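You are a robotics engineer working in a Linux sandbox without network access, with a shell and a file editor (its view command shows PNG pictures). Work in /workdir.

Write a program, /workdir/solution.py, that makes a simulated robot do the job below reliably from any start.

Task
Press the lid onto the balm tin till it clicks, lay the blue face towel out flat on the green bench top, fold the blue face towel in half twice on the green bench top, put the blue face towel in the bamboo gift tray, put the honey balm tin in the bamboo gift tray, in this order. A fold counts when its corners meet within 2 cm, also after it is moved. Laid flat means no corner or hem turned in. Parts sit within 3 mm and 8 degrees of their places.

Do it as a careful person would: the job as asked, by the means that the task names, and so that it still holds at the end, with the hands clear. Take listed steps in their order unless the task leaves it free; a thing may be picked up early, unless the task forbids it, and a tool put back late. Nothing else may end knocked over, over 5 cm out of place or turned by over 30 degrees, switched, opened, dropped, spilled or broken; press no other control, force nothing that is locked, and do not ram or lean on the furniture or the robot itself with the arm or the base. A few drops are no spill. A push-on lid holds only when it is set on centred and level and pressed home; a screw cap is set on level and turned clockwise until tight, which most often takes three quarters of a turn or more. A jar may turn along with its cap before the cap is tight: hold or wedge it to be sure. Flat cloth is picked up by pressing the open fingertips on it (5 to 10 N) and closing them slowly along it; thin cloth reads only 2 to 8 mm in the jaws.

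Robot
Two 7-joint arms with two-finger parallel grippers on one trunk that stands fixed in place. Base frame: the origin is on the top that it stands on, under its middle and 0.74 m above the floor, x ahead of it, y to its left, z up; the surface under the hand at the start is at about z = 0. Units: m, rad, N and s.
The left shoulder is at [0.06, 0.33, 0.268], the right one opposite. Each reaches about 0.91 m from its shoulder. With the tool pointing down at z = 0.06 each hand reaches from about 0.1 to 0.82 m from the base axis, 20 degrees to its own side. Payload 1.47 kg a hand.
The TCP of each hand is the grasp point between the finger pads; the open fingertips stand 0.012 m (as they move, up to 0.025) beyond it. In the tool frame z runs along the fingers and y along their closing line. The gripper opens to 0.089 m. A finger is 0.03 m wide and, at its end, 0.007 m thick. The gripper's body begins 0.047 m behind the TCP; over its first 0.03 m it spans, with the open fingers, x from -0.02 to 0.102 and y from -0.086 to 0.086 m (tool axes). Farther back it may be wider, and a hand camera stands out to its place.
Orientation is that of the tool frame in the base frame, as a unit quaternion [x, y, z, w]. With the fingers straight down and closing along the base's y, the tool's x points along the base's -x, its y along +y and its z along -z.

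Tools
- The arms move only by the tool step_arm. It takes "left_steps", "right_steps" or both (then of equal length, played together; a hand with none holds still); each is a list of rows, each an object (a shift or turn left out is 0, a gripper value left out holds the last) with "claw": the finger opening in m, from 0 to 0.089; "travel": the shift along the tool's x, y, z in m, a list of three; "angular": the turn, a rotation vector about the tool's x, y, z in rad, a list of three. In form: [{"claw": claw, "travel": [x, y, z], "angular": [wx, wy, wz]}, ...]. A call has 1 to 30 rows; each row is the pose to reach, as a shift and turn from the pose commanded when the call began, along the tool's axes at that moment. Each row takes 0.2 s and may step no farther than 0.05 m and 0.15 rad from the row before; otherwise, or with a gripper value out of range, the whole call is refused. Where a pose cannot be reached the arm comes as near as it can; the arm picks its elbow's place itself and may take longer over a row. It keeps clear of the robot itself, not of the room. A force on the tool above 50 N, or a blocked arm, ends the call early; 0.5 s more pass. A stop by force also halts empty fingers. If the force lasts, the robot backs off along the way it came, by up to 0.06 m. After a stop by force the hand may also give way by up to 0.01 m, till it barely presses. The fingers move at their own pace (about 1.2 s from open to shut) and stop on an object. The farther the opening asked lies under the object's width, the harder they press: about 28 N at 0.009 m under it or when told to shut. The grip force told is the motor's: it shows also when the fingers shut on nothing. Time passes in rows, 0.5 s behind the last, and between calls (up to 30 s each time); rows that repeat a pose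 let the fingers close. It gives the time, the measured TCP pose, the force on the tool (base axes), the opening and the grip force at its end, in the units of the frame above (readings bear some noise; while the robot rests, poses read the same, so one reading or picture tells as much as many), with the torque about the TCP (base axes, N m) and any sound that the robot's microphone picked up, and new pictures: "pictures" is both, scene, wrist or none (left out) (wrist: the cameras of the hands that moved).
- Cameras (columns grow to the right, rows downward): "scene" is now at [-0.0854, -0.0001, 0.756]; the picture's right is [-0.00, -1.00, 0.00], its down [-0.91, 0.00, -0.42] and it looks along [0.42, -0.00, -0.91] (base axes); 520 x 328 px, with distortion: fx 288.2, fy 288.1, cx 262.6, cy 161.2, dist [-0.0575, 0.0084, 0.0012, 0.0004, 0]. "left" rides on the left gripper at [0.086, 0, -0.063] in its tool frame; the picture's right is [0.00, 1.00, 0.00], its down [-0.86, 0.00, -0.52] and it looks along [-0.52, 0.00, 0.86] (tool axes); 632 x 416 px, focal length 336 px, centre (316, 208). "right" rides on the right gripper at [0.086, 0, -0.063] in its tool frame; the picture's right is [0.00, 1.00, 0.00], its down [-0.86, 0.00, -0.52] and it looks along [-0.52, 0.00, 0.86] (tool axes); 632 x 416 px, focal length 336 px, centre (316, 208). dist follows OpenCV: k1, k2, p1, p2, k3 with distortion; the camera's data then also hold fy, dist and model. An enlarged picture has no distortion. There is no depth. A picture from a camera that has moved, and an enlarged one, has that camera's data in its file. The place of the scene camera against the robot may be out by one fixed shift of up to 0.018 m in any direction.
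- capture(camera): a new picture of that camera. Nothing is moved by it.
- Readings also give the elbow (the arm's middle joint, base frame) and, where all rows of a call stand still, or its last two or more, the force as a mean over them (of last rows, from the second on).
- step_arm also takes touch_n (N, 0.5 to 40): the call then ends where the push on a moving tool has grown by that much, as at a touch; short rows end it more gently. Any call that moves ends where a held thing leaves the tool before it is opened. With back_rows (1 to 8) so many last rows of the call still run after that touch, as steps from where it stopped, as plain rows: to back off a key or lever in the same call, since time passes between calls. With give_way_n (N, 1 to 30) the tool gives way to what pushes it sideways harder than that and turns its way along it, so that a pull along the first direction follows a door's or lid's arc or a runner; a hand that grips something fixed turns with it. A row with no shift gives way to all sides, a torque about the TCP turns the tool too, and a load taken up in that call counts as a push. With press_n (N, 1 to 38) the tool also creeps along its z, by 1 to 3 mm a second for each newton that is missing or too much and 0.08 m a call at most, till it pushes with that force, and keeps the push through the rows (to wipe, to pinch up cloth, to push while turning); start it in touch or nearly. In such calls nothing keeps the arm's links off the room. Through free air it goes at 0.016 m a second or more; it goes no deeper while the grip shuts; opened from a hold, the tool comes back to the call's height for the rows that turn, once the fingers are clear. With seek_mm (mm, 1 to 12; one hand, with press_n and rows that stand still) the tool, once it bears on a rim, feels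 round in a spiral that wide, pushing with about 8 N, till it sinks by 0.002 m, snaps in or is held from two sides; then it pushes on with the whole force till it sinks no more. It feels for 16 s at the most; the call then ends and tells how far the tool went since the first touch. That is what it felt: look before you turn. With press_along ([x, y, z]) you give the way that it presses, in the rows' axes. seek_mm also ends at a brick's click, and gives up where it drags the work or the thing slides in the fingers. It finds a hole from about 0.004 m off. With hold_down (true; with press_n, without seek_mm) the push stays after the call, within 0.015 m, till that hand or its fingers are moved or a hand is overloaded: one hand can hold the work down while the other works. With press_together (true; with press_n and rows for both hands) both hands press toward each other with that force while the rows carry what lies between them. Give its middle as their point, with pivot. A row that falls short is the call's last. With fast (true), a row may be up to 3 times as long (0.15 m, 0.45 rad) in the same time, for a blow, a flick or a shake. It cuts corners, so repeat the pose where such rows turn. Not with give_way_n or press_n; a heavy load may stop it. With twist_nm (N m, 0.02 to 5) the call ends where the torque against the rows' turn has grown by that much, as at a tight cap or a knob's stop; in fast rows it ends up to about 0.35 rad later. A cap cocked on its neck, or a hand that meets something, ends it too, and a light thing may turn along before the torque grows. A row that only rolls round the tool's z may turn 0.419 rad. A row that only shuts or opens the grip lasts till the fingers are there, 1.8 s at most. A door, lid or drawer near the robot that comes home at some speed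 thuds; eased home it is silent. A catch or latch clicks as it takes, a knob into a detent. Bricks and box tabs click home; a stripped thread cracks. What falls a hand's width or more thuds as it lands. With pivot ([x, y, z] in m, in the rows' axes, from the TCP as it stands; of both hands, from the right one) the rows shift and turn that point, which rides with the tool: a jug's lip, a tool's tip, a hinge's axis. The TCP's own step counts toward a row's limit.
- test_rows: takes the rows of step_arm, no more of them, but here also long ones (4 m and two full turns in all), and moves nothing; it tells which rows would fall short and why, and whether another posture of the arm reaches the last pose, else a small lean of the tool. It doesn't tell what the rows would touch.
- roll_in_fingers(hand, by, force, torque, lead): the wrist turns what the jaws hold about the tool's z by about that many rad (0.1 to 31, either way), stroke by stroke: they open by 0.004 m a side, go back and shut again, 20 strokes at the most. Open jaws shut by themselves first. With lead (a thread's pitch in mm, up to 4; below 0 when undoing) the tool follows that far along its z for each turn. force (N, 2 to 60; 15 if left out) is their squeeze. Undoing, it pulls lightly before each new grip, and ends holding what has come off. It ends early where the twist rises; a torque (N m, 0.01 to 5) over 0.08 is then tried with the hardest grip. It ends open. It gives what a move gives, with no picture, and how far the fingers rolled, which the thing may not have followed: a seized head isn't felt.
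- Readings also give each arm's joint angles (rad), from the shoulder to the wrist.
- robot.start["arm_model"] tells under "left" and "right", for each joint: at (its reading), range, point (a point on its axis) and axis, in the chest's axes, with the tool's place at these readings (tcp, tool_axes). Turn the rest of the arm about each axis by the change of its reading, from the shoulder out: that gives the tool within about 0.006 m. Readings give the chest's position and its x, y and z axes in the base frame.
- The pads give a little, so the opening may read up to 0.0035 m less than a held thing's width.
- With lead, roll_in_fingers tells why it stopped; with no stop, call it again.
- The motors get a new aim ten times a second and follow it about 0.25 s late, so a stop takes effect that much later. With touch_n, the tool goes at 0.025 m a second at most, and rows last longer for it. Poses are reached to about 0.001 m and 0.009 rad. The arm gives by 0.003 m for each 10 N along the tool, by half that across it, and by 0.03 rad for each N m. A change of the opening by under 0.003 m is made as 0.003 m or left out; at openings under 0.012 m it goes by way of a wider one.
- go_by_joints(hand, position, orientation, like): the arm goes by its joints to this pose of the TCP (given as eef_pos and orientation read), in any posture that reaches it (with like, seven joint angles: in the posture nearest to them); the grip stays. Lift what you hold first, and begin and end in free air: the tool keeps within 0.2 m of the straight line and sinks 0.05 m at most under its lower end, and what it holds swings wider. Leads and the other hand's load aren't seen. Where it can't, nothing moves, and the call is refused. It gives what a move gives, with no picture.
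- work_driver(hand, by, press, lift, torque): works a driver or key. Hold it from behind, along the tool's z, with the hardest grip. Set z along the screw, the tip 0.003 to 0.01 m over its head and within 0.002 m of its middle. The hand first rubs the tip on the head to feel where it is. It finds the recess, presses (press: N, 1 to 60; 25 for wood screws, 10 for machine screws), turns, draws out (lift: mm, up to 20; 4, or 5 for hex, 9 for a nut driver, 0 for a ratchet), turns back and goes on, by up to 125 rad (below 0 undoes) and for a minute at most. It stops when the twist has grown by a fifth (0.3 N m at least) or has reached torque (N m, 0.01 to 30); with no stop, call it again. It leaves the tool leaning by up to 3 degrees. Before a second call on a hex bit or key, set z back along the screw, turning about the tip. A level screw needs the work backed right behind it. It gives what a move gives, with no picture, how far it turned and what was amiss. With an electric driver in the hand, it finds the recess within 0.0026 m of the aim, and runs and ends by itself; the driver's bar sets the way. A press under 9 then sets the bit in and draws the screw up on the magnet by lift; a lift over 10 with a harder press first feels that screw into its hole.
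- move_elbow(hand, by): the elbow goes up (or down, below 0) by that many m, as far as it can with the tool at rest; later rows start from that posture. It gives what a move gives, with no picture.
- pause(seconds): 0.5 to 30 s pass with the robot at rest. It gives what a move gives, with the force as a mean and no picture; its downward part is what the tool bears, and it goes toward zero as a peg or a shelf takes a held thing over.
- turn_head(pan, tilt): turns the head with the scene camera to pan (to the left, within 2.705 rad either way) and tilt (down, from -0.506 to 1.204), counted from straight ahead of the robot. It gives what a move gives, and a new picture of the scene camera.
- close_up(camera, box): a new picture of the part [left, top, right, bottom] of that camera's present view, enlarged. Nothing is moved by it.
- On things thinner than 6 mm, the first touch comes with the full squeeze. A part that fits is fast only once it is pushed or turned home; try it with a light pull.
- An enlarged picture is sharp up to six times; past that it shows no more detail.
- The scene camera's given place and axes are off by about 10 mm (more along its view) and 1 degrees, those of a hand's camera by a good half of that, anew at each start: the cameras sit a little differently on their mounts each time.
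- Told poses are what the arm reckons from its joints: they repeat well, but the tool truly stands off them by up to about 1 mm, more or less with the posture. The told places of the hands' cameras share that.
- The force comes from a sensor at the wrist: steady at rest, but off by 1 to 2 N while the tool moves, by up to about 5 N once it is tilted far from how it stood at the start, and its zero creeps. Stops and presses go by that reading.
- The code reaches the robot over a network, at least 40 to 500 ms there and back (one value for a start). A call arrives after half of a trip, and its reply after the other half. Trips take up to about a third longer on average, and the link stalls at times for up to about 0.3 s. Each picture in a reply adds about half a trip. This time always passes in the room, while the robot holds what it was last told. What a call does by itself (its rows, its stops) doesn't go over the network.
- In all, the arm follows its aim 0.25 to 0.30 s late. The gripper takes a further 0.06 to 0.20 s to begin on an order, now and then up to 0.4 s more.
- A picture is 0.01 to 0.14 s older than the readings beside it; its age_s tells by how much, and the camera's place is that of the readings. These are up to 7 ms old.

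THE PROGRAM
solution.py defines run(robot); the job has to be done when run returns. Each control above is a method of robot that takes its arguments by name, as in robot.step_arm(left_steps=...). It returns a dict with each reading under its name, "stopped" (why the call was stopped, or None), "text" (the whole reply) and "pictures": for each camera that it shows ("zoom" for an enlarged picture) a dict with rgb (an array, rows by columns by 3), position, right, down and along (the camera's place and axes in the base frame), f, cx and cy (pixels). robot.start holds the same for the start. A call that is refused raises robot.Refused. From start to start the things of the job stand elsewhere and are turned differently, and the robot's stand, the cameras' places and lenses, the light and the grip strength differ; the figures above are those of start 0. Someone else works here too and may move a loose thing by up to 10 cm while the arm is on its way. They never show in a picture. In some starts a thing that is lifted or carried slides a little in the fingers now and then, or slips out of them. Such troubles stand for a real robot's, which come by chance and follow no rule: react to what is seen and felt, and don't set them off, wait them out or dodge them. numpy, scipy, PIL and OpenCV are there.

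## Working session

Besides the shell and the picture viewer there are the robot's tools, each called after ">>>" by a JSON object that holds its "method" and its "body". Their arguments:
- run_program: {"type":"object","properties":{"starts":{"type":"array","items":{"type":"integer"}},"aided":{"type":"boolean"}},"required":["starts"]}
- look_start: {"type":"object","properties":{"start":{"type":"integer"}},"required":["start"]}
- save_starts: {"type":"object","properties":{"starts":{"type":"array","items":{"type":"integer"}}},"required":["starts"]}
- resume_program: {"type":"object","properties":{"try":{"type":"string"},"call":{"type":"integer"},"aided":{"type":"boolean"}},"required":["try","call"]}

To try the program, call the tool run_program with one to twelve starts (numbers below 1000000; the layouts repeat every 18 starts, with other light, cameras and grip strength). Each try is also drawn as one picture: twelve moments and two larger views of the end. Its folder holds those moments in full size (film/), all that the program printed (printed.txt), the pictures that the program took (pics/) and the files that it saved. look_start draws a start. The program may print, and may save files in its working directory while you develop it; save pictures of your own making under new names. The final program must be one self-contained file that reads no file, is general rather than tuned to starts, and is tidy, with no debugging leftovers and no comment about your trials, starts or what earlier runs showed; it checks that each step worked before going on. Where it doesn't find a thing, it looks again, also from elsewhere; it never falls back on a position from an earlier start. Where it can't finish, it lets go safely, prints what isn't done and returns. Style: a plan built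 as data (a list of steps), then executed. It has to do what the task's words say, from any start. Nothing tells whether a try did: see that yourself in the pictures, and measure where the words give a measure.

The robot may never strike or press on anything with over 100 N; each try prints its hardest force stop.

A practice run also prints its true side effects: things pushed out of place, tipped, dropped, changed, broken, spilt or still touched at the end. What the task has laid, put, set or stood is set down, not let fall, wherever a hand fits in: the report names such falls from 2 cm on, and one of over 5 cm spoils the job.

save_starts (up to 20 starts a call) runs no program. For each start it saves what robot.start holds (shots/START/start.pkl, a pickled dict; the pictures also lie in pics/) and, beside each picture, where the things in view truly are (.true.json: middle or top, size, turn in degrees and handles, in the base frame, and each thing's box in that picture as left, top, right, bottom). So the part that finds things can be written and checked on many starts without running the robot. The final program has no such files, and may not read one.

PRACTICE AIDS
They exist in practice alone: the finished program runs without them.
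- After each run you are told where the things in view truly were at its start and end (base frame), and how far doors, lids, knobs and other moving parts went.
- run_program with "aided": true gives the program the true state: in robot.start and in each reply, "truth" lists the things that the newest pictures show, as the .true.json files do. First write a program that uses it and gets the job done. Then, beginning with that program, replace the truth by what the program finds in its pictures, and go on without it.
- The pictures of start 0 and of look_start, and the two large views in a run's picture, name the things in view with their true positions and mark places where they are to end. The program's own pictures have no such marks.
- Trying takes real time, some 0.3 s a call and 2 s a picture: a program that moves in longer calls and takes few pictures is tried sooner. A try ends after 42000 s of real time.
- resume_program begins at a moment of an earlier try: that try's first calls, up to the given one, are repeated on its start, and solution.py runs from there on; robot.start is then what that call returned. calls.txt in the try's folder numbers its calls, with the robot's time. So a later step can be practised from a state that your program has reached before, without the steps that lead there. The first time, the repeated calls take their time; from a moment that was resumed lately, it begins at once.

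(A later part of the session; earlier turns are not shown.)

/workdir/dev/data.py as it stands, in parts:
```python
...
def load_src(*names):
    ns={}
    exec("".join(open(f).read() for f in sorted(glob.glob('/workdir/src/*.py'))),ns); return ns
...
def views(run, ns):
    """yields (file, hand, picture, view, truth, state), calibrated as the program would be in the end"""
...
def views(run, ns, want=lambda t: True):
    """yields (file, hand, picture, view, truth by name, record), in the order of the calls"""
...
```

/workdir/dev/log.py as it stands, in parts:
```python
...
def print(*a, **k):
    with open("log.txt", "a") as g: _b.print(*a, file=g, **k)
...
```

```bash
cd /workdir && cat src/e_tin.py src/z_plan.py
```

```text
# ---------------------------------------------------------------- the tin and its lid

DISC_WIDTH = 0.054
GRIP_DEPTH = {"lid": 0.0105, "tin": 0.019}      # of the fingertips under the top
HEIGHT = {"lid": 0.012, "tin": 0.026, "shut": 0.028}
BOARD_TOP = 0.01


def disc_grip(place, z, heading, lean):
    """The pose for a round thing, leaning back about the closing line, with the fingers' lowest edge at z."""
    xy = np.asarray(place)[:2] - 0.025 * lean * way(heading)
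    return pose(xy, z + 0.015 * np.sin(lean) - shortening(DISC_WIDTH), heading, -lean * way(heading))


def least_lean(place, heading):
    return next((a for a in np.arange(0, 0.46, 0.025) if overreach("left", disc_grip(place, 0, heading, a)) == 0), None)


class Tin:
    """The left hand's work on the tin. Once it is shut, it is known by its lid."""

    def __init__(self, rig, bench):
        self.rig, self.bench = rig, bench
        self.spot, self.fast = None, False

    def choose_grip(self, kind, place, slope, lean):
        """The heading and lean that keep the fingers clear of other things and across the thing's slope."""
        options = []
        for turn in np.arange(-1.5, 1.51, 0.15):
            heading = azimuth("left", place) + turn
            needed = least_lean(place, heading)
            line = across(way(heading))
            if needed is None or gap(place, BASE["left"]) - 0.086 * abs(np.sin(turn)) < 0.1:
                continue
            if any(near_post(backed(disc_grip(place, 0, heading, max(needed, lean)), by)) for by in (0, 0.1)):
                continue
            fingers = np.array([[place[:2] + side * out * line + along * way(heading)
                                 for out in (0.036, 0.041, 0.046) for along in (-0.015, 0, 0.015)] for side in (-1, 1)])
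            cost = ((~self.bench.bare[cell(fingers)]).mean(1) ** 2).sum() + 6 * abs(slope @ line) + needed + 0.1 * abs(turn)
            for name, other in self.bench.discs.items():
                cost += 200 * (name != kind) * beyond(0.036, np.linalg.norm(fingers - other[:2], axis=-1).min())
            options.append((cost, heading, max(needed, lean)))
        if not options:
            raise Trouble(f"the {kind} is out of reach")
        return min(options)[1:]

    def sight(self, kind, lean=0.0):
        """Hovers over the lid or tin, which may have been moved, till it lies right under the fingers."""
        for turn in (0, 0, 0, 1.2, -1.2):
            place = self.bench.find_disc(kind)
            heading, slant = self.choose_grip(kind, place, np.zeros(2), lean)
            over = backed(disc_grip(place, place[2], azimuth("left", place) + turn if turn else heading, slant), 0.09)
            seen = find_discs(self.bench.look_from("left", past_post([in_reach("left", over)])[0]))
            del self.bench.discs[kind]
            self.bench.discs.update({name: disc["place"] for name, disc in seen.items()})
            if kind in seen and gap(seen[kind]["place"], place) < 0.025:
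                return seen[kind]
        raise Trouble(f"the {kind} is not where it showed")

    def lay_flat(self, disc):
        """Nudges a lid or tin that leans steeply or stands on its rim, so that it lies flat again."""
        place, side = disc["place"], unit(disc["slope"])
        heading = nearest_heading("left", place, angle(side))
        start, end = (in_reach("left", pose(place[:2] + by * side, place[2] + 0.01, heading)) for by in (0.04, -0.012))
        self.rig.travel({"left": raised(start, 0.08)}, claw=0.0, rest=3)
        self.rig.move({"left": [start, end]}, step=0.005, touch_n=3)

    def squeeze(self):
        self.rig.set_claw(["left"], 0.03)
        self.check_hold()

    def check_hold(self):
        if not 0.046 < self.rig.width("left") < 0.06:
            raise Trouble("the left hand holds neither tin nor lid")

    def pick(self, kind, depth, lean=0.0):
        """Takes the lid or tin; gives the lean of the grip."""
        disc = self.sight(kind, lean)
        if np.linalg.norm(disc["slope"]) > 0.5:
            self.lay_flat(disc)
            disc = self.sight(kind, lean)
        place = disc["place"]
        heading, lean = self.choose_grip(kind, place, disc["slope"], lean)
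        grip = disc_grip(place, max(0.0015, place[2] - depth), heading, lean)
        self.rig.move({"left": [backed(grip, 0.07), backed(grip, depth + 0.008)]}, claw=0.074)
        if self.rig.move({"left": grip}, step=0.004, touch_n=3):
            short = self.rig.pose("left")[2] - grip[2]
            if short > depth - 0.006:
                raise Trouble(f"a finger came down on the {kind}")
            self.rig.move({"left": raised(grip, grip[2] + short + 0.0045)})
        self.squeeze()
        return lean

    def carry(self, goal, standing):
        """Takes the held thing to a pose, no higher than what lies on the way calls for.
        `standing` is the hand's height at which the thing would stand on the bench."""
        places = rows_along({"left": self.rig.pose("left")}, {"left": self.rig.arc("left", goal, 0)}, 0.02)["left"]
        tops = [TRAY_RIM for p in places if self.bench.tray.holds(p, -0.045)]
        tops += [disc[2] for disc in self.bench.discs.values() for p in places if gap(p, disc) < 0.075]
        self.rig.travel({"left": goal}, height=standing + max([BOARD_TOP] + tops) + 0.009, step=0.03)

    def lift(self, kind, depth, spot, heading):
        """Takes the lid or tin; gives the hand's pose that would stand it on a spot of the bench."""
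        lean = self.pick(kind, depth, least_lean(spot, heading))
        height = self.bench.discs.pop(kind)[2] - HEIGHT["shut" if self.fast else kind]
        if self.fast:
            self.bench.discs.clear()
        return raised(disc_grip(spot, 0, heading, lean), self.rig.pose("left")[2] - max(0, height))

    def set_down(self, drop, press=None):
        """Lowers the held thing till it bears, and lets go."""
        self.check_hold()
        here = self.rig.pose("left")
        if not self.rig.move({"left": raised(here, here[2] - drop)}, step=0.0025, touch_n=2):
            raise Trouble("nothing bore the thing that was set down")
        self.check_hold()
        if press:
            self.rig.call("step_arm", left_steps=[{}] * 4, press_n=press)
        self.rig.set_claw(["left"], self.rig.width("left") + 0.022)

    def move_to(self, kind, depth, spot, heading):
        """Stands the lid or tin on a spot of the bench."""
        down = self.lift(kind, depth, spot, heading)
        self.carry(raised(down, max(down[2] + 0.019, self.rig.pose("left")[2] + 0.01)), down[2])
        self.set_down(0.045)
        self.bench.discs[kind] = np.r_[spot, HEIGHT[kind]]

    def centre(self, spot, z, heading):
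        """Squeezes a thing from two sides, which centres it under the hand; ends holding it."""
        for turn in (np.pi / 4, -np.pi / 4):
            self.rig.set_claw(["left"], 0.08)
            self.rig.move({"left": disc_grip(spot, z, heading + turn, 0)})
            self.squeeze()

    def work_spot(self, kind, other):
        """A free spot near the lid or tin and apart from the other one; for the tin, out of the towel's way if there is one."""
        cost = (away(self.bench.find_disc(kind)) + 20 * beyond(0.28, away(BASE["left"])) + 20 * beyond(0.115, away(other))
                + 0.5 * (kind == "tin") * (GRID[..., 1] < self.bench.zone()[1] + 0.16))
        return self.bench.free_spot(0.06, 0.24, cost)

    def lay_lid_aside(self):
        spot = self.work_spot("lid", self.spot)
        self.move_to("lid", GRIP_DEPTH["lid"], spot, azimuth("left", self.spot))
        return spot

    def lid_lies_on(self):
        return self.spot is not None and gap(self.bench.find_disc("lid"), self.spot) < 0.045

    def stand(self):
        """Stands the open tin level on a known spot of the bench."""
        if self.lid_lies_on():
            self.lay_lid_aside()
        self.spot = None
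        spot = self.work_spot("tin", self.bench.find_disc("lid"))
        heading = azimuth("left", spot)
        self.move_to("tin", GRIP_DEPTH["tin"], spot, heading)
        self.centre(spot, 0.008, heading)
        self.rig.set_claw(["left"], 0.08)
        self.spot = spot

    def stands(self):
        if self.spot is None or self.lid_lies_on():
            return False
        tin = self.sight("tin")
        return gap(tin["place"], self.spot) < 0.006 and tin["place"][2] < HEIGHT["tin"] + 0.008

    def cover(self):
        """Sets the lid on the tin, centred and level."""
        heading = azimuth("left", self.spot)
        self.centre(self.lay_lid_aside(), 0.002, heading)
        del self.bench.discs["lid"]
        self.carry(disc_grip(self.spot, HEIGHT["tin"] + 0.008, heading - np.pi / 4, 0), self.rig.pose("left")[2])
        self.rig.clicked = False
        self.set_down(0.022, press=5)
        self.bench.discs["lid"] = np.r_[self.spot, HEIGHT["shut"]]

    def covered(self):
        lid = self.sight("lid")
        return (gap(lid["place"], self.spot) < 0.007 and abs(lid["place"][2] - HEIGHT["shut"] - 0.001) < 0.006
                and np.linalg.norm(lid["slope"]) < 0.1)

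    def press(self):
        """Pushes on the lid's middle with the shut fingertips, harder and harder, till it clicks.
        Without a click the lid is lifted aside: the tin comes along only if it is fast."""
        over = pose(self.sight("lid")["place"], HEIGHT["shut"] + 0.012, self.rig.pose("left")[3])
        self.rig.move({"left": raised(over, 0.07)}, claw=0.0, rest=5)
        self.rig.move({"left": over})
        self.rig.move({"left": raised(over, HEIGHT["shut"] - 0.004)}, step=0.0025, touch_n=3)
        for force in (12, 22, 31, 38):
            self.rig.call("step_arm", left_steps=[{}] * 7, press_n=force)
            if self.rig.clicked:
                break
        self.rig.move({"left": raised(over, 0.07)})
        if not self.rig.clicked:
            self.lay_lid_aside()
        lid = self.sight("lid")
        self.fast = lid["place"][2] > 0.02 and np.linalg.norm(lid["slope"]) < 0.1

    def shut(self):
        return self.fast

    def set_aside(self):
        if not self.aside():
            cost = 10 * beyond(0.22, away(BASE["left"])) + 50 * beyond(self.bench.zone()[1] + 0.17, GRID[..., 1]) + away(self.spot)
            spot = self.bench.free_spot(0.045, 0.14, cost)
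            self.move_to("lid", GRIP_DEPTH["tin"], spot, azimuth("left", spot))
            self.sight("lid")

    def aside(self):
        return self.bench.find_disc("lid")[1] > self.bench.zone()[1] + 0.13

    def place_in_tray(self):
        """The middle of the widest stretch of the tray's floor that the towel leaves free."""
        cloth = find_cloth(self.bench.find_tray(), 0.02)
        if cloth is None:
            raise Trouble("the towel is not in sight in the tray")
        tray, half = self.bench.tray, TRAY_INSIDE[1] / 2
        covered = tray.local(cloth.points)[:, 1]
        free, end = max((half - covered.max(), 1), (half + covered.min(), -1))
        return end * (half - np.clip(free / 2, DISC_WIDTH / 2 + 0.005, 0.05))

    def pack(self):
        """Carries the shut tin low along the tray's near side, lifts it over the rim and stands it beside the towel."""
        left = self.place_in_tray()
        tray = self.bench.tray
        spot, front = tray.at(0, left), tray.at(-TRAY_INSIDE[0] / 2 - 0.055, left)
        heading = nearest_heading("left", spot, angle(tray.length))
        down = self.lift("lid", GRIP_DEPTH["tin"], spot, heading)
        self.carry(in_reach("left", pose(front, down[2] + 0.019, heading)), down[2])
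        over = raised(down, down[2] + TRAY_RIM + 0.01)
        self.rig.move({"left": [raised(self.rig.pose("left"), over[2]), over, raised(down, down[2] + TRAY_FLOOR + 0.012)]}, step=0.025)
        self.set_down(0.03)
        self.bench.discs["lid"] = np.r_[spot, HEIGHT["shut"] + TRAY_FLOOR]

    def packed(self):
        lid = self.sight("lid")
        return (self.bench.tray.holds(lid["place"], DISC_WIDTH / 2 - 0.005) and np.linalg.norm(lid["slope"]) < 0.14
                and abs(lid["place"][2] - HEIGHT["shut"] - TRAY_FLOOR) < 0.009)


# ---------------------------------------------------------------- the plan

Step = namedtuple("Step", "name do check tries rescue", defaults=[None])


def make_plan(rig):
    bench = Bench(rig)
    tin, towel = Tin(rig, bench), Towel(rig, bench)
    return [
        Step("find the bench's edges and the tray", bench.survey, bench.surveyed, 2),
        Step("stand the tin on the bench", tin.stand, tin.stands, 6),
        Step("set the lid on the tin", tin.cover, tin.covered, 6),
        Step("press the lid till it clicks", tin.press, tin.shut, 4),
        Step("set the tin out of the towel's way", tin.set_aside, tin.aside, 4),
        Step("lay the towel out flat", towel.spread, towel.flat, 24, towel.let_go),
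        Step("fold the towel in half", towel.fold_once, towel.folded_once, 7, towel.let_go),
        Step("fold the towel in half again", towel.fold_twice, towel.folded_twice, 6, towel.let_go),
        Step("put the towel in the tray", towel.pack, towel.packed, 4, towel.let_go),
        Step("put the tin in the tray", tin.pack, tin.packed, 4),
        Step("take the hands clear", bench.park, bench.clear, 2),
    ]


def attempt(action):
    """Carries an action out; gives its result, or the trouble that ended it."""
    try:
        return action()
    except Trouble as trouble:
        print(f"  trouble: {trouble}")
        return trouble


def holds(step):
    result = attempt(step.check)
    return not isinstance(result, Trouble) and bool(result)


def execute(plan, rig):
    """Does the steps in order. After each, it falls back to the last step whose result still holds.
    Gives the steps that are not done."""
    done, tries = 0, Counter()
    while done < len(plan) and tries[done] < plan[done].tries:
        step = plan[done]
        tries[done] += 1
        print(step.name)
        if isinstance(attempt(step.do), Trouble):
            for action in filter(None, (step.rescue, rig.set_free)):
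                attempt(action)
        done += 1
        while done and not holds(plan[done - 1]):
            done -= 1
    return plan[done:]


def run(robot):
    rig = Rig(robot)
    plan = make_plan(rig)
    undone = execute(plan, rig)
    if undone:
        attempt(rig.set_free)
        attempt(plan[-1].do)
        print("Not done: " + "; ".join(step.name for step in undone))
    else:
        print("The job is done.")
```

```bash
cd /workdir && cat src/f_towel.py
```

```text
# ---------------------------------------------------------------- the towel

HOVER = 0.085
INWARD = {"left": -np.pi / 2, "right": np.pi / 2}      # from each hand to the other, while both hold the towel
TRAILING = [(0, 0.49), (0.08, 0.435), (0.25, 0.355), (0.37, 0.245)]                           # to the right and up
LAYING = [(0.03, 1.02), (0.2, 0.9), (0.54, 0.66), (0.85, 0.36), (1.05, 0.12), (1.12, 0.06)]  # ahead and up, in towel widths
ARCHES = {1: [(0.03, 0.04), (0.2, 0.08), (0.45, 0.09), (0.7, 0.06), (0.86, 0.04), (1, 0.024)],     # of a fold, by its layers:
          2: [(0.03, 0.04), (0.2, 0.10), (0.45, 0.13), (0.7, 0.09), (0.86, 0.055), (0.95, 0.045), (1, 0.032)]}   # share of the way, height
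ROLL = {1: 0.15, 2: 0.45}                               # how far the hands lean ahead as a fold ends
LANDING = {1: 0.032, 2: 0.033}                          # how far past the fingers a folded hem comes to lie
INSET = {1: 0.02, 2: 0.045, 4: 0.06}                    # of a grip from its corner
BITE = {1: (0.038, 0.087), 2: (0.046, 0.135), 4: (0.088, 0.13)}       # opening and lean of a pinch at a hem
CREEP = {1: {"left": -0.006, "right": 0.0065}, 2: {"right": 0.002}}    # along the hem, against the layers' shift in the second fold
SIDES = {1: (TOWEL_WIDTH, TOWEL_LENGTH), 2: (0.146, 0.413), 4: (0.15, 0.207)}

SWEEP = {2: (0.02, 0.3), 4: (0.032, 0.32)}
PUSH = {1: 7, 2: 7, 4: 10}
MARGIN = {1: 0.007, 2: 0.008, 4: 0.008}

Grip = namedtuple("Grip", "pose width push")


def sweep(start, width, least, most):
    """The poses and openings of a leaning hand that shuts on the end of a pile. The finger on the pile stays
    where it is, so that the layers don't slide on each other; the other one sweeps along the bench."""
    line = across(way(start[3]))
    onto, lean = line * np.sign(line @ start[4:]), abs(line @ start[4:])

    def inner_tip(p, opening):
        return backed(p, shortening(opening))[:3] + opening / 2 * axes(p)[:, 1] * np.sign(axes(p)[:2, 1] @ onto)

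    openings = np.r_[[width] * 3, np.linspace(width, least, round((width - least) / 0.005) + 1)]
    poses = [start + np.r_[0, 0, 0, 0, (min(most, lean * (width + 0.007) / (opening + 0.007)) - lean) * onto] for opening in openings]
    return [p + np.r_[inner_tip(start, width) - inner_tip(p, opening), 0, 0, 0] for p, opening in zip(poses, openings)], openings


class Towel:
    """Both hands' work on the towel."""

    def __init__(self, rig, bench):
        self.rig, self.bench = rig, bench
        self.place, self.cloth, self.corners = None, None, None
        self.twist = {}             # of each holding hand's heading against the way to the other grip
        self.hung_by = None         # where the point lies that the towel last hung by: the tip farthest from it is a true corner
        self.missed = []            # where grips led to nothing
        self.rounds = 0             # by tips in a row

    def look(self, z):
        """Looks down on the whole towel."""
        self.bench.park("left")
        middle = self.bench.zone() - [TOWEL_WIDTH / 2, TOWEL_LENGTH / 2]
        places = [middle - [0.04, 0.08] if self.place is None else self.place, middle, middle + [0, 0.25], middle - [0.12, 0]]
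        for height in (0.48, 0.5, 0.56, 0.6, 0.6, 0.6, 0.6):
            xy = np.clip((places.pop(0) if places else middle) + [0.02, 0], [0.3, self.rig.walls[1] + 0.22], [self.rig.walls[0] - 0.15, 0.2])
            cloth = find_cloth(self.bench.look_from("right", looking_down("right", xy, height)), z)
            if cloth and cloth.whole:
                self.cloth, self.place = cloth, cloth.middle
                return cloth
            if cloth:
                places.insert(0, (cloth.points.min(0) + cloth.points.max(0)) / 2)
        raise Trouble("the towel is not in sight as a whole")

    def lies_in(self, layers, stray=0.012, margins=(0.016, 0.016)):
        """Looks whether the towel lies in its zone as a rectangle of so many layers, with its length across the bench."""
        self.cloth = None
        quad, misfit = self.look(0.002 + 0.003 * layers).quad()
        self.corners = [Corner(quad[i], [unit(quad[j % 4] - quad[i]) for j in (i - 1, i + 1)]) for i in range(4)]
        sides, zone = np.linalg.norm(np.roll(quad, -1, 0) - quad, axis=1).reshape(2, 2), self.bench.zone()
        return (misfit < stray and (np.abs(sides - SIDES[layers]) < margins).all() and self.cloth.smooth()
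                and gap(quad[1], zone) < 0.07 and quad[:, 0].max() < zone[0] + 0.03 and abs(self.leftward()[0]) < 0.17)

    def leftward(self):
        near_left, far_left, far_right, near_right = self.corners
        return unit(near_left.place + far_left.place - near_right.place - far_right.place)

    def hindrance(self, hand, grip):
        """How far a grip is out of the arm's reach or too near to a wall."""
        return overreach(hand, grip.pose) + 2 * max(self.rig.crowding(p, grip.width) for p in (grip.pose, backed(grip.pose, HOVER)))

    def grip(self, hand, xy, along, later, width, push, lean=(0.0, 0.0)):
        """A pinch that closes across `along`, such that the wrist can turn that to a later pose's heading."""
        options = []
        for twist in np.pi * np.arange(-2, 3):
            heading = later[3] + wrap(angle(along) - later[3]) + twist
            winding = max(abs(heading - azimuth(hand, xy)), abs(later[3] + twist - azimuth(hand, later)))
            for tilt in np.arange(-0.6, 0.61, 0.025) if winding < 3 else []:
                grip = Grip(pose(xy, 0, heading, lean + tilt * way(heading)), width, push)
                options.append((5 * beyond(winding, 2.3) + 0.5 * (twist != 0) + 50 * self.hindrance(hand, grip) + abs(tilt), twist, grip))
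        _, self.twist[hand], grip = min(options, key=lambda option: option[0])
        return grip

    def tip_grip(self, hand, corner, along, later):
        """The pinch that scoops up a whole tip, with both fingers on the bench."""
        return self.grip(hand, corner.place + 0.035 * corner.inward, along, later, 0.08 if corner.opening > 1.15 else 0.065, 7)

    def top_grip(self, hand, corner, along, later):
        """The pinch for a pleat of the top layer alone, with both fingers on the cloth."""
        return self.grip(hand, corner.place + 0.065 * corner.inward, along, later, 0.04, 7)

    def hem_grip(self, hand, corner, along, later, layers=1):
        """The pinch for a hem, with one finger beside it on the bench and one on the cloth."""
        hem = max(corner.edges, key=lambda edge: edge @ along)
        onto = across(hem) * np.sign(across(hem) @ corner.inward)
        width, lean = BITE[layers]
        return self.grip(hand, corner.place + INSET[layers] * hem + (width / 2 - MARGIN[layers]) * onto, along, later, width, PUSH[layers], lean * onto)

    def sight(self, hand, corner, layers=1):
        """The corner as the hand over it sees it."""
        near = [c for patch in cloth_patches(self.bench.look(hand), 0.002 + 0.003 * layers) for c in patch.corners(15 if layers == 1 else 24)
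                if gap(c.place, corner.place) < 0.03 and c.inward @ corner.inward > 0.7]
        if not near:
            raise Trouble("the towel's corner is not where it showed")
        return min(near, key=lambda c: gap(c.place, corner.place))

    def take(self, corners, plan, later, layers=1):
        """Looks at the corners from close by and pinches them; `plan` gives the hands' grips for them."""
        grips = plan(corners)
        self.rig.travel({hand: backed(grip.pose, HOVER) for hand, grip in grips.items()}, rest=1,
                        claw={hand: grip.width for hand, grip in grips.items()}, ahead=self.outlook(grips, later))
        self.pinch(plan({hand: self.sight(hand, corner, layers) for hand, corner in corners.items()}), later, layers)

    def outlook(self, grips, later):
        return {hand: [backed(p, -0.015), in_reach(hand, raised(p, 0.1)), later[hand] + [0, 0, 0, self.twist[hand], 0, 0]]
                for hand, (p, _, _) in grips.items()}

    def pinch(self, grips, later, layers=1):
        """Sets the open fingertips down and closes them slowly while they press."""
        widths = {hand: grip.width for hand, grip in grips.items()}

        def down_to(*heights):
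            return {hand: [backed(p, z - shortening(width)) for z in heights] for hand, (p, width, _) in grips.items()}

        self.rig.move(down_to(0.06, 0.03), step=0.02, claw=widths, rest=1, ahead=self.outlook(grips, later))
        self.rig.move(down_to(-0.006), step=0.005, touch_n=2.5)
        push = max(grip.push for grip in grips.values())
        if layers == 1 or not SWEEP[layers]:
            self.rig.call("step_arm", press_n=push, **{hand + "_steps": [{"claw": width}] * 3 + [{"claw": width / 2}] for hand, width in widths.items()})
        else:
            sweeps = {hand: sweep(self.rig.pose(hand), width, *SWEEP[layers]) for hand, width in widths.items()}
            self.rig.step(*({hand: both[i] for hand, both in sweeps.items()} for i in (0, 1)), press_n=push)
        self.rig.set_claw(grips, 0, press_n=push)
        self.check_hold(*grips)

    def check_hold(self, *hands):
        for hand in hands:
            if not self.rig.holds(hand):
                raise Trouble(f"the {hand} hand doesn't hold the towel")

    def release(self, *hands, width=0.02):
        self.rig.set_claw(hands, max(width, *(self.rig.width(hand) + 0.012 for hand in hands)))
        self.rig.move({hand: in_reach(hand, backed(self.rig.pose(hand), 0.07)) for hand in hands}, step=0.025)

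    def let_go(self):
        """Lays the towel down on the bench, drawn out away from the robot, if it is in the air."""
        held = {hand: self.rig.pose(hand) for hand in SIDE if self.rig.holds(hand) and self.rig.pose(hand)[2] > 0.06}
        if not held:
            return
        if len(held) == 1:
            self.bench.park(*SIDE.keys() - held)
        (x, y), middle = self.bench.zone(), np.mean(list(held.values()), axis=0)
        y, z = (min(y - 0.1, -0.12), 0.4) if len(held) == 1 else (y - TOWEL_LENGTH / 2, max(middle[2], 0.1))
        self.rig.move({hand: [in_reach(hand, raised(p, max(p[2], 0.75 * z)))]
                       + [in_reach(hand, pose((ahead, y + p[1] - middle[1]), up, p[3])) for ahead, up in ((max(0.2, x - 0.36), z), (x - 0.06, 0.05))]
                       for hand, p in held.items()}, step=0.03)
        self.release(*held, width=0.05)
        self.place, self.hung_by, self.missed = np.array([x - 0.2, y]), np.array([x - 0.06, y]), []

    def take_tip(self, hand, corner, later, grip):
        self.take({hand: corner}, lambda seen: {hand: grip(hand, seen[hand], seen[hand].inward, later[hand])}, later)

    def hem_grips(self, corners, later):
        along = unit(corners["left"].place - corners["right"].place)
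        return {hand: (self.tip_grip if corner.opening < 1.15 else self.hem_grip)(hand, corner, -SIDE[hand] * along, later[hand])
                for hand, corner in corners.items()}

    def take_hem(self, corners, later):
        """Pinches a hem near both its ends."""
        self.take(corners, lambda seen: self.hem_grips(seen, later), later)

    def held_at(self, x, z, span, twist):
        """The poses of both hands that hold a stretch of the towel across the middle of its zone."""
        middle = self.bench.zone()[1] - TOWEL_LENGTH / 2
        return {hand: in_reach(hand, pose((x, middle + SIDE[hand] * span / 2), z, INWARD[hand] + twist.get(hand, 0)), way(0))
                for hand in SIDE}

    def lay(self, longest, depth, last):
        """Hangs the towel up between the hands, draws it taut and lays it down away from the robot."""
        first = max(0.19, last - 1.12 * depth)
        here = {hand: self.rig.pose(hand) for hand in SIDE}
        hung = self.held_at(first, 1.1 * depth, min(np.linalg.norm((here["left"] - here["right"])[:3]), longest - 0.01) - 0.01, self.twist)
        self.rig.move({hand: [in_reach(hand, raised(here[hand], max(0.1, here[hand][2]))),
                              in_reach(hand, raised((here[hand] + hung[hand]) / 2, hung[hand][2])), hung[hand]]
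                       for hand in SIDE}, step=0.035, rest=2)
        self.rig.move(self.held_at(first, 1.1 * depth, longest, self.twist), step=0.004, touch_n=2)
        self.check_hold(*SIDE)
        span = gap(self.rig.pose("left"), self.rig.pose("right")) - 0.004
        path = [self.held_at(first + (last - first) * ahead / 1.12, up * depth, span, self.twist) for ahead, up in LAYING]
        self.rig.move({hand: [poses[hand] for poses in path] for hand in SIDE}, step=0.03)
        self.release(*SIDE)
        self.place, self.missed = self.bench.zone() - [depth / 2, TOWEL_LENGTH / 2], []
        return path[-1]["right"][:2]

    def misses(self, corner):
        return sum(gap(corner.place, place) < 0.03 for place in self.missed)

    def lay_by_tips(self, cloth, layered):
        """Lifts the towel by a tip, trails it over the bench and lays it out by that tip and the trailing one."""
        later, origin = self.held_at(0.2, 0.3, 0.45, {}), cloth.middle if self.hung_by is None else self.hung_by

        def merit(tip):
            return ((tip.place @ (1, 0.2 * (cloth.spread < 0.35)) if layered else gap(tip.place, origin)) - 0.02 * tip.opening - 0.15 * self.misses(tip)
                    - 10 * self.hindrance("right", self.tip_grip("right", tip, tip.inward, later["right"])))

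        tip = max(cloth.corners(), key=merit, default=None)
        if tip is None:
            raise Trouble("the towel shows no corner")
        self.rounds += 1
        self.missed.append(tip.place)
        start = self.bench.zone() - [0.2, 0.02]
        self.take_tip("right", tip, {"right": pose(start, 0.49, INWARD["right"])}, self.top_grip if layered or self.rounds % 3 == 0 else self.tip_grip)
        for lower in (0, 0.14):
            tip = self.trail([pose(start - [0, by], z - lower, INWARD["right"] + self.twist["right"]) for by, z in TRAILING])
            if tip and tip.place[1] - self.rig.pose("right")[1] > 0.205:
                self.take_tip("left", tip, later, self.tip_grip)
                self.hung_by = self.lay(0.47, 0.24, self.bench.zone()[0] - 0.045)
                return
        self.let_go()

    def trail(self, poses):
        """Hangs the towel from the right hand and draws it along the bench; gives the tip that trails."""
        here, poses = self.rig.pose("right"), [in_reach("right", p) for p in poses]
        rising = [raised(here, max(here[2], 0.12)), raised((here + poses[0]) / 2, poses[0][2] - 0.09)]
        self.rig.move({"right": [in_reach("right", p) for p in rising] + poses[:1]}, rest=3, ahead={"right": poses})
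        self.rig.move({"right": poses}, step=0.035)
        self.check_hold("right")
        cloth = find_cloth(self.bench.look_from("left", looking_down("left", poses[0][:2] - [0, 0.02], 0.33)))
        return max(cloth.corners() if cloth else [], key=lambda c: c.place[1], default=None)

    def long_hem(self, cloth):
        """The corners at the ends of a long hem that lies open on top and within reach, if there is one."""
        later, options = self.held_at(0.2, 0.3, 0.37, {}), []
        for pair in combinations(cloth.corners(), 2):
            left, right = sorted(pair, key=lambda c: -c.place[1])
            misfit = abs(gap(left.place, right.place) - TOWEL_LENGTH)
            if misfit > 0.06 or max(left.opening, right.opening) > 2.0 or left.place[1] - right.place[1] < 0.2:
                continue
            corners, edge = {"left": left, "right": right}, cloth.edge_along(left.place, right.place)
            grips = self.hem_grips(corners, later)
            hindrance = max(self.hindrance(hand, grip) for hand, grip in grips.items())
            if edge > 0.015 and hindrance < 0.012 and self.misses(left) + self.misses(right) < 4:
                lean = max(np.linalg.norm(grip.pose[4:]) for grip in grips.values())
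                options.append((misfit + hindrance + 0.02 * lean - min(edge, 0.04), corners))
        return min(options, key=lambda option: option[0])[1] if options else None

    def fetch(self, cloth):
        """Lifts the towel off the tray by a pleat and lays it on the bench."""
        tray = self.bench.tray
        inside = [tray.at(ahead, left) for ahead in (-0.04, 0, 0.04) for left in np.arange(-0.24, 0.12, 0.02) if abs(left + 0.165) > 0.04]
        xy = max(inside, key=lambda p: cloth.depth(p) - 0.03 * sum(gap(p, place) < 0.02 for place in self.missed))
        self.missed.append(xy)
        later = {"left": pose(xy, 0.3, -0.6)}
        grips = {"left": self.grip("left", xy, tray.axes[0], later["left"], 0.04, 6)}
        self.bench.park("right")
        self.rig.travel({"left": backed(grips["left"].pose, HOVER)}, claw=0.04)
        self.pinch(grips, later)
        self.rig.move({"left": raised(self.rig.pose("left"), 0.1)})
        self.let_go()

    def spread(self):
        """One round towards a flat towel: by a long hem if one shows, else by two tips."""
        cloth = self.cloth or self.look(0.005)
        if sum(self.bench.tray.holds(point, 0) for point in cloth.points) > 60:
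            return self.fetch(cloth)
        quad, stray = cloth.quad()
        layered = stray < 0.025 and cloth.spread < 0.75 and all(abs(unit(quad[i] - quad[i - 1]) @ unit(quad[i - 1] - quad[i - 2])) < 0.3 for i in range(4))
        corners = None if layered else self.long_hem(cloth)
        if corners is None:
            return self.lay_by_tips(cloth, layered)
        self.missed += [corner.place for corner in corners.values()]
        self.take_hem(corners, self.held_at(0.2, 0.3, 0.37, {}))
        self.lay(TOWEL_LENGTH - 0.02, TOWEL_WIDTH, self.bench.zone()[0] - 0.02)
        self.hung_by, self.rounds = None, 0

    def flat(self):
        return self.lies_in(1)

    def fold(self, goals, ahead, layers):
        """Carries the held corners over to the goal corners, lets them down there and lets go."""
        starts = {hand: self.rig.pose(hand) for hand in goals}

        def course(corners):
            ways = {}
            for hand, corner in corners.items():
                start, hem = starts[hand], min(corner.edges, key=lambda edge: abs(edge @ ahead))
                end = corner.place + (INSET[layers] + CREEP[layers][hand]) * hem - LANDING[layers] * ahead
                roll = -(ROLL[layers] + start[4:] @ ahead) * ahead
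                ways[hand] = [in_reach(hand, pose(start[:2] + share * (end - start[:2]), z, start[3], start[4:] + min(1, share / 0.7) * roll),
                                       across(ahead) if layers == 1 else ahead) for share, z in ARCHES[layers]]
            return ways

        dragged = {hand: Corner(corner.place - 0.4 * BITE[layers][0] * (layers == 1) * ahead, corner.edges) for hand, corner in goals.items()}
        self.rig.move({hand: poses[:-1] for hand, poses in course(dragged).items()}, step=0.025, rest=2)
        seen = {hand: self.sight(hand, corner, layers) for hand, corner in dragged.items()}
        self.rig.move({hand: poses[-1] for hand, poses in course(seen).items()}, step=0.01)
        self.check_hold(*goals)
        self.release(*goals, width=0.015 + 0.005 * layers)
        self.place = np.mean([corner.place for corner in goals.values()], axis=0) - 0.08 * ahead

    def fold_once(self):
        """Folds the near hem onto the far one."""
        near_left, far_left, far_right, near_right = self.corners
        goals = {"left": far_left, "right": far_right}
        self.take_hem({"left": near_left, "right": near_right}, {hand: pose(goal.place, 0, INWARD[hand]) for hand, goal in goals.items()})
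        self.fold(goals, unit(far_left.place + far_right.place - near_left.place - near_right.place), 1)

    def folded_once(self):
        return self.lies_in(2, 0.012, (0.009, 0.016))

    def take_end(self, hand, corner, towards, layers, later):
        """Pinches all layers of a short side."""
        along = unit(towards.place - corner.place)
        self.take({hand: corner}, lambda seen: {hand: self.hem_grip(hand, seen[hand], along, pose(later, 0, angle(along)), layers)},
                  {hand: in_reach(hand, pose(later, 0.06, angle(along)))}, layers)

    def fold_twice(self):
        """Folds the right end onto the left one."""
        _, far_left, far_right, near_right = self.corners
        self.take_end("right", far_right, near_right, 2, far_left.place)
        self.fold({"right": far_left}, self.leftward(), 2)

    def folded_twice(self):
        return self.lies_in(4, 0.014, (0.014, 0.016))

    def pack(self):
        """Draws the folded towel by its open end over the tray's rim and lets it down inside.
        The hand stays low and keeps its lean, so that the layers don't slide on each other."""
        near_left, far_left, far_right, near_right = self.corners
        self.bench.park("right")
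        self.bench.find_tray()
        tray, ahead = self.bench.tray, self.leftward()
        self.take_end("left", far_left, near_left, 4, tray.middle)
        if self.rig.width("left") < 0.0155:
            raise Trouble("the left hand doesn't hold all four layers")
        held = self.rig.pose("left")
        turn = wrap(angle(tray.length) - angle(ahead))
        aside = gap(near_left.place, far_left.place) / 2 - INSET[4]
        end = gap(far_left.place, far_right.place) - TRAY_INSIDE[1] / 2 - 0.03
        lean = Rotation.from_rotvec([0, 0, turn]).apply(np.r_[held[4:], 0])[:2]
        path = [pose(tray.at(aside, left), z, held[3] + turn, lean)
                for left, z in ((-0.19, 0.058), (end - 0.09, 0.058), (end - 0.04, 0.04), (end, 0.025))
                if left > tray.local(held)[1] + 0.02 or left == end]
        self.rig.move({"left": [raised(held, 0.04) + np.r_[0.015 * ahead, 0, 0, 0, 0]] + path}, step=0.022)
        self.check_hold("left")
        self.release("left", width=0.035)
        self.place = tray.middle

    def packed(self):
        """Looks whether the towel lies inside the tray, still folded."""
        cloth = find_cloth(self.bench.find_tray(), 0.018)
        if cloth is None or not cloth.whole:
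            return False
        quad, misfit = cloth.quad()
        sides = np.linalg.norm(np.roll(quad, -1, 0) - quad, axis=1).reshape(2, 2)
        return self.bench.tray.holds(cloth.points, -0.006) and misfit < 0.016 and (np.abs(sides - SIDES[4]) < 0.02).all() and cloth.smooth()
```

```bash
cd /workdir && cat dev/tin_run.py dev/full_run.py dev/build.sh && cat dev/hooks.py && cat dev/data.py | head -60 && ls runs | tail -16
```

```text
def run(robot):
    r, plan, b, t, w = wire(robot)
    t.fast = True
    finish(execute([plan[0]] + plan[-2:], r))
SNAP = True
def run(robot):
    r, plan, b, t, w = wire(robot)
    for k, v in next_job().items():
        globals()[k].update(v)
    plan = [s._replace(tries=min(s.tries, 8 if "flat" in s.name else 3 if "tin" in s.name else 2 if s.name.endswith("half") else 1)) for s in plan]
    finish(execute(plan, r))
#!/bin/bash
# usage: dev/build.sh <<EOF def run... ; builds an experiment
cat /workdir/src/[a-z]_*.py /workdir/dev/log.py /workdir/dev/hooks.py - > /workdir/solution.py
python3 -m py_compile /workdir/solution.py


# ================= development hooks =================
TIN, LID, TW = "honey balm tin", "balm tin lid", "blue face towel"
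L = None
def next_job():
    import fcntl
    with open("/workdir/dev/queue.txt", "r+") as f:
        lines = f.read().strip().split("\n"); f.seek(0); f.truncate(); f.write("\n".join(lines[1:]) + "\n")
    print("JOB", lines[0]); return eval(lines[0] or "{}")
def offsets(tag=""):
    if TW not in L.truths: return
    t = L.truths[TW]; o = np.array(t["own_corners"]); d = o[:, None] - o[None]
    print("   OWN", tag, t["own_corners"], "open", t["lies_open"], "top", t["top_z"], "max h %.0f 3d %.0f" % (1000 * np.linalg.norm(d[..., :2], axis=-1).max(), 1000 * np.linalg.norm(d, axis=-1).max()))
def hook(cls, name, before=None, after=None):
    old = getattr(cls, name)
    def new(self, *a, **k):
        if before: before(self, *a, **k)
        out = old(self, *a, **k)
        if after: after(self, out, *a, **k)
        return out
    setattr(cls, name, new)
def snap(tag, w, hands):
    if len(hands) == 1 and globals().get("SNAP"): L.capture(camera=list(hands)[0])
    L.capture(camera="scene"); L.show(tag, w.rig, *hands); offsets(tag)
def _sides(w):
    q, m = w.cloth.quad(); return f"quad {q.ravel()} sides {np.linalg.norm(np.roll(q, -1, 0) - q, axis=1)} stray {m:.4f} spread {w.cloth.spread:.3f}"
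hook(Towel, "pinch", before=lambda w, g, *a: print("   grips", {h: (np.round(v[0], 3).tolist(), v[1]) for h, v in g.items()}), after=lambda w, o, g, *a: snap("pinched", w, g))
hook(Towel, "release", before=lambda w, *h, **k: snap("releasing", w, h))
hook(Towel, "sight", after=lambda w, o, h, c, *a: (print("   sight", h, c.place, "->", o.place, np.round(np.degrees([angle(e) for e in o.edges]))), L.show("", w.rig, h), offsets("sight")))
hook(Towel, "lies_in", after=lambda w, o, n, *a: (L.show(f"lies_in {n} {o} " + _sides(w), w.rig), offsets(f"lies{n}")))
hook(Towel, "packed", after=lambda w, o: (L.show(f"packed {o}", w.rig), offsets("packed")))
hook(Cloth, "edge_along", after=lambda c, o, a, b: print("   hem", a, b, "%.3f edge %.3f" % (gap(a, b), o)))
hook(Tin, "sight", after=lambda t, o, k, *a: L.show(f"sight {k} {o['place']} {o['slope']}", t.rig, things=[LID if k == "lid" else TIN]) if L.truths else print("   sight", k, o["place"], o["slope"]))
hook(Bench, "survey", after=lambda b, o: print("   walls", b.rig.walls, "tray", b.tray.middle, b.tray.size, np.degrees(angle(b.tray.length)) - 90, "zone", b.zone()))
def wire(robot):
    global L
    L = Logged(robot); rig = Rig(L); plan = make_plan(rig)
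    return rig, plan, plan[0].do.__self__, plan[1].do.__self__, plan[5].do.__self__
def finish(undone):
    L.capture(camera="scene"); offsets("end"); print("UNDONE", [s.name for s in undone], "real %.0f" % (_time.time() - L.t0))
    o = np.array(L.truths[TW]["own_corners"]) if TW in L.truths else np.zeros((4, 3)); d = o[:, None] - o[None]
    _b.print("undone", len(undone), "spread %.0f/%.0f" % (1000 * np.linalg.norm(d[..., :2], axis=-1).max(), 1000 * np.linalg.norm(d, axis=-1).max()), "alarms", L.alarms[:3], "real %.0f" % (_time.time() - L.t0))
def _rows_before(rig, rows, *a, **k): rig._q0 = {h: rig.joints(h).tolist() for h in rows}
def _log_rows(old):
    def new(rig, rows, *a, **k):
        _rows_before(rig, rows)
        try: return old(rig, rows, *a, **k)
        finally:
            with open("rows.jsonl", "a") as g: g.write(_json.dumps({"n": L.n, "touch": "touch_n" in k, "q0": rig._q0, "q1": {h: rig.joints(h).tolist() for h in rows}, "rows": {h: np.round(v, 4).tolist() for h, v in rows.items()}}) + "\n")
    return new
Rig.step = _log_rows(Rig.step)
def _closeup(w, o, n, *a):
    if n == 4 and w.cloth is not None and w.cloth.spread < 0.4:
        with suppress(Trouble):
            w.bench.look_from("right", looking_down("right", (w.corners[0].place + w.corners[1].place) / 2 + [0, 0.03], 0.24)); L.show("closeup", w.rig)
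hook(Towel, "lies_in", after=_closeup)
import json,glob,os,sys,numpy as np,cv2
def load_src(*names):
    ns={}
    exec("".join(open(f).read() for f in sorted(glob.glob('/workdir/src/*.py'))),ns); return ns
def pic(f):
    d=json.load(open(f[:-4]+'.json')); d={k:(np.array(v) if isinstance(v,list) else v) for k,v in d.items()}
    d['rgb']=np.ascontiguousarray(cv2.imread(f)[...,::-1]); return d
def run_pics(run):
    """yields (file, hand, picture, truth dict, state)"""
    T=[json.loads(l) for l in open(run+'/truth.jsonl')] if os.path.exists(run+'/truth.jsonl') else []
    i=0; known={}
    for f in sorted(glob.glob(run+'/pics/*.png'),key=lambda f:int(os.path.basename(f).split('_')[0])):
        h=f[:-4].split('_')[-1]
        if not os.path.exists(f[:-4]+'.json'): continue
        p=pic(f); st=None
        for j in range(i,len(T)):
            if h in T[j]['cams'] and np.abs(np.array(T[j]['cams'][h])-p['position']).max()<1e-6:
                for k in range(i,j+1):
                    for t in T[k]['truth']: known[t['name']]=t
                st=T[j]; i=j+(len(T[j]['cams'])==1); break
        yield f,h,p,dict(known),st
def views(run, ns):
    """yields (file, hand, picture, view, truth, state), calibrated as the program would be in the end"""
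    P=[x for x in run_pics(run) if x[1] in ('left','right')]
    tips={h:[] for h in ('left','right')}
    for f,h,p,T,st in P:
        if st is None or st['state'].get(h+'_width',0.089)>0.088:
            s=ns['find_fingertips'](p)
            if s is not None: tips[h].append(s)
    tints={}
    for f,h,p,T,st in P:
        if os.path.basename(f).startswith('000') or not tips[h]: continue
        v=ns['View'](p,ns['mount_error'](np.median(tips[h],axis=0)),tints.get(h)); v.first=h not in tints; tints[h]=v.tint; v.tips=np.array(tips[h])
        yield f,h,p,v,T,st
def views(run, ns, want=lambda t: True):
    """yields (file, hand, picture, view, truth by name, record), in the order of the calls"""
    from at import files
    F=[(f,f[:-4].split('_')[-1],t) for n,(f,t) in sorted(files(run).items())]
    F=[(f,h,pic(f),t) for f,h,t in F if h in ('left','right')]
    tips={h:[] for h in ('left','right')}; tints={}
    for h in tips:
        for f in glob.glob(run+'/pics/000_%s.png'%h):
            s=ns['find_fingertips'](pic(f))
            if s is not None: tips[h].append(s)
    for f,h,p,t in F:
        if t['state'].get(h+'_width',0.089)>0.088:
            s=ns['find_fingertips'](p)
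            if s is not None: tips[h].append(s)
        if h in tints and not want(t) or not tips[h]: continue
        v=ns['View'](p,ns['mount_error'](np.median(tips[h],axis=0)),tints.get(h)); tints[h]=v.tint
        if want(t): yield f,h,p,v,{x['name']:x for x in t['truth']},t
043_start24
043_start6
044_start55
045_start100
045_start101
045_start103
045_start105
045_start106
045_start107
045_start90
045_start91
045_start93
045_start95
045_start96
045_start98
046_start91
```

```bash
cd /workdir && cat > dev/t_side.py <<'EOF'
import sys; sys.path.insert(0,'dev')
from data import *
np.set_printoptions(precision=3,suppress=True)
ns=load_src()
n=0
for f,h,p,v,T,t in views('runs/046_start91',ns):
    if h!='left': continue
    d=ns['find_discs'](v)
    print(os.path.basename(f), v.place, {k:(x['place'],x['slope']) for k,x in d.items()}, T.get('balm tin lid',{}).get('middle') or T.get('balm tin lid',{}))
    n+=1
    if n>14: break
EOF
python3 dev/t_side.py | cut -c1-260
```

```text
235_left.png [0.454 0.299 0.458] {} {'name': 'balm tin lid', 'centre': [0.309, 0.418, 0.027], 'size': [0.054, 0.054, 0.012], 'yaw': 164.0, 'tilt': 86, 'foot_top_z': [-0.005, 0.059]}
237_left.png [0.473 0.335 0.459] {} {'name': 'balm tin lid', 'centre': [0.309, 0.418, 0.027], 'size': [0.054, 0.054, 0.012], 'yaw': 164.0, 'tilt': 86, 'foot_top_z': [-0.005, 0.059]}
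239_left.png [0.473 0.286 0.286] {} {'name': 'balm tin lid', 'centre': [0.309, 0.418, 0.027], 'size': [0.054, 0.054, 0.012], 'yaw': 164.0, 'tilt': 86, 'foot_top_z': [-0.005, 0.059]}
242_left.png [0.219 0.013 0.287] {} {'name': 'balm tin lid', 'centre': [0.309, 0.418, 0.027], 'size': [0.054, 0.054, 0.012], 'yaw': 164.0, 'tilt': 86, 'foot_top_z': [-0.005, 0.059]}
244_left.png [0.307 0.639 0.285] {} {'name': 'balm tin lid', 'centre': [0.309, 0.418, 0.027], 'size': [0.054, 0.054, 0.012], 'yaw': 164.0, 'tilt': 86, 'foot_top_z': [-0.005, 0.059]}
246_left.png [ 0.492 -0.036  0.288] {} {'name': 'balm tin lid', 'centre': [0.309, 0.418, 0.027], 'size': [0.054, 0.054, 0.012], 'yaw': 164.0, 'tilt': 86, 'foot_top_z': [-0.005, 0.059]}
248_left.png [0.571 0.488 0.285] {} {'name': 'balm tin lid', 'centre': [0.309, 0.418, 0.027], 'size': [0.054, 0.054, 0.012], 'yaw': 164.0, 'tilt': 86, 'foot_top_z': [-0.005, 0.059]}
250_left.png [-0.022  0.686  0.288] {} {'name': 'balm tin lid', 'centre': [0.309, 0.418, 0.027], 'size': [0.054, 0.054, 0.012], 'yaw': 164.0, 'tilt': 86, 'foot_top_z': [-0.005, 0.059]}
253_left.png [0.346 0.154 0.286] {'lid': (array([0.311, 0.406, 0.035]), array([-0.076,  0.079]))} {'name': 'balm tin lid', 'centre': [0.309, 0.418, 0.027], 'size': [0.054, 0.054, 0.012], 'yaw': 164.0, 'tilt': 86, 'foot_top_z': [-0.005, 0.059]}
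257_left.png [0.331 0.491 0.207] {} {'name': 'balm tin lid', 'centre': [0.309, 0.418, 0.027], 'size': [0.054, 0.054, 0.012], 'yaw': 164.0, 'tilt': 86, 'foot_top_z': [-0.005, 0.059]}
259_left.png [0.474 0.287 0.285] {} {'name': 'balm tin lid', 'centre': [0.309, 0.418, 0.027], 'size': [0.054, 0.054, 0.012], 'yaw': 164.0, 'tilt': 86, 'foot_top_z': [-0.005, 0.059]}
261_left.png [0.221 0.012 0.287] {} {'name': 'balm tin lid', 'centre': [0.309, 0.418, 0.027], 'size': [0.054, 0.054, 0.012], 'yaw': 164.0, 'tilt': 86, 'foot_top_z': [-0.005, 0.059]}
263_left.png [0.306 0.639 0.288] {} {'name': 'balm tin lid', 'centre': [0.309, 0.418, 0.027], 'size': [0.054, 0.054, 0.012], 'yaw': 164.0, 'tilt': 86, 'foot_top_z': [-0.005, 0.059]}
266_left.png [ 0.491 -0.036  0.286] {} {'name': 'balm tin lid', 'centre': [0.309, 0.418, 0.027], 'size': [0.054, 0.054, 0.012], 'yaw': 164.0, 'tilt': 86, 'foot_top_z': [-0.005, 0.059]}
268_left.png [0.574 0.487 0.285] {} {'name': 'balm tin lid', 'centre': [0.309, 0.418, 0.027], 'size': [0.054, 0.054, 0.012], 'yaw': 164.0, 'tilt': 86, 'foot_top_z': [-0.005, 0.059]}
```

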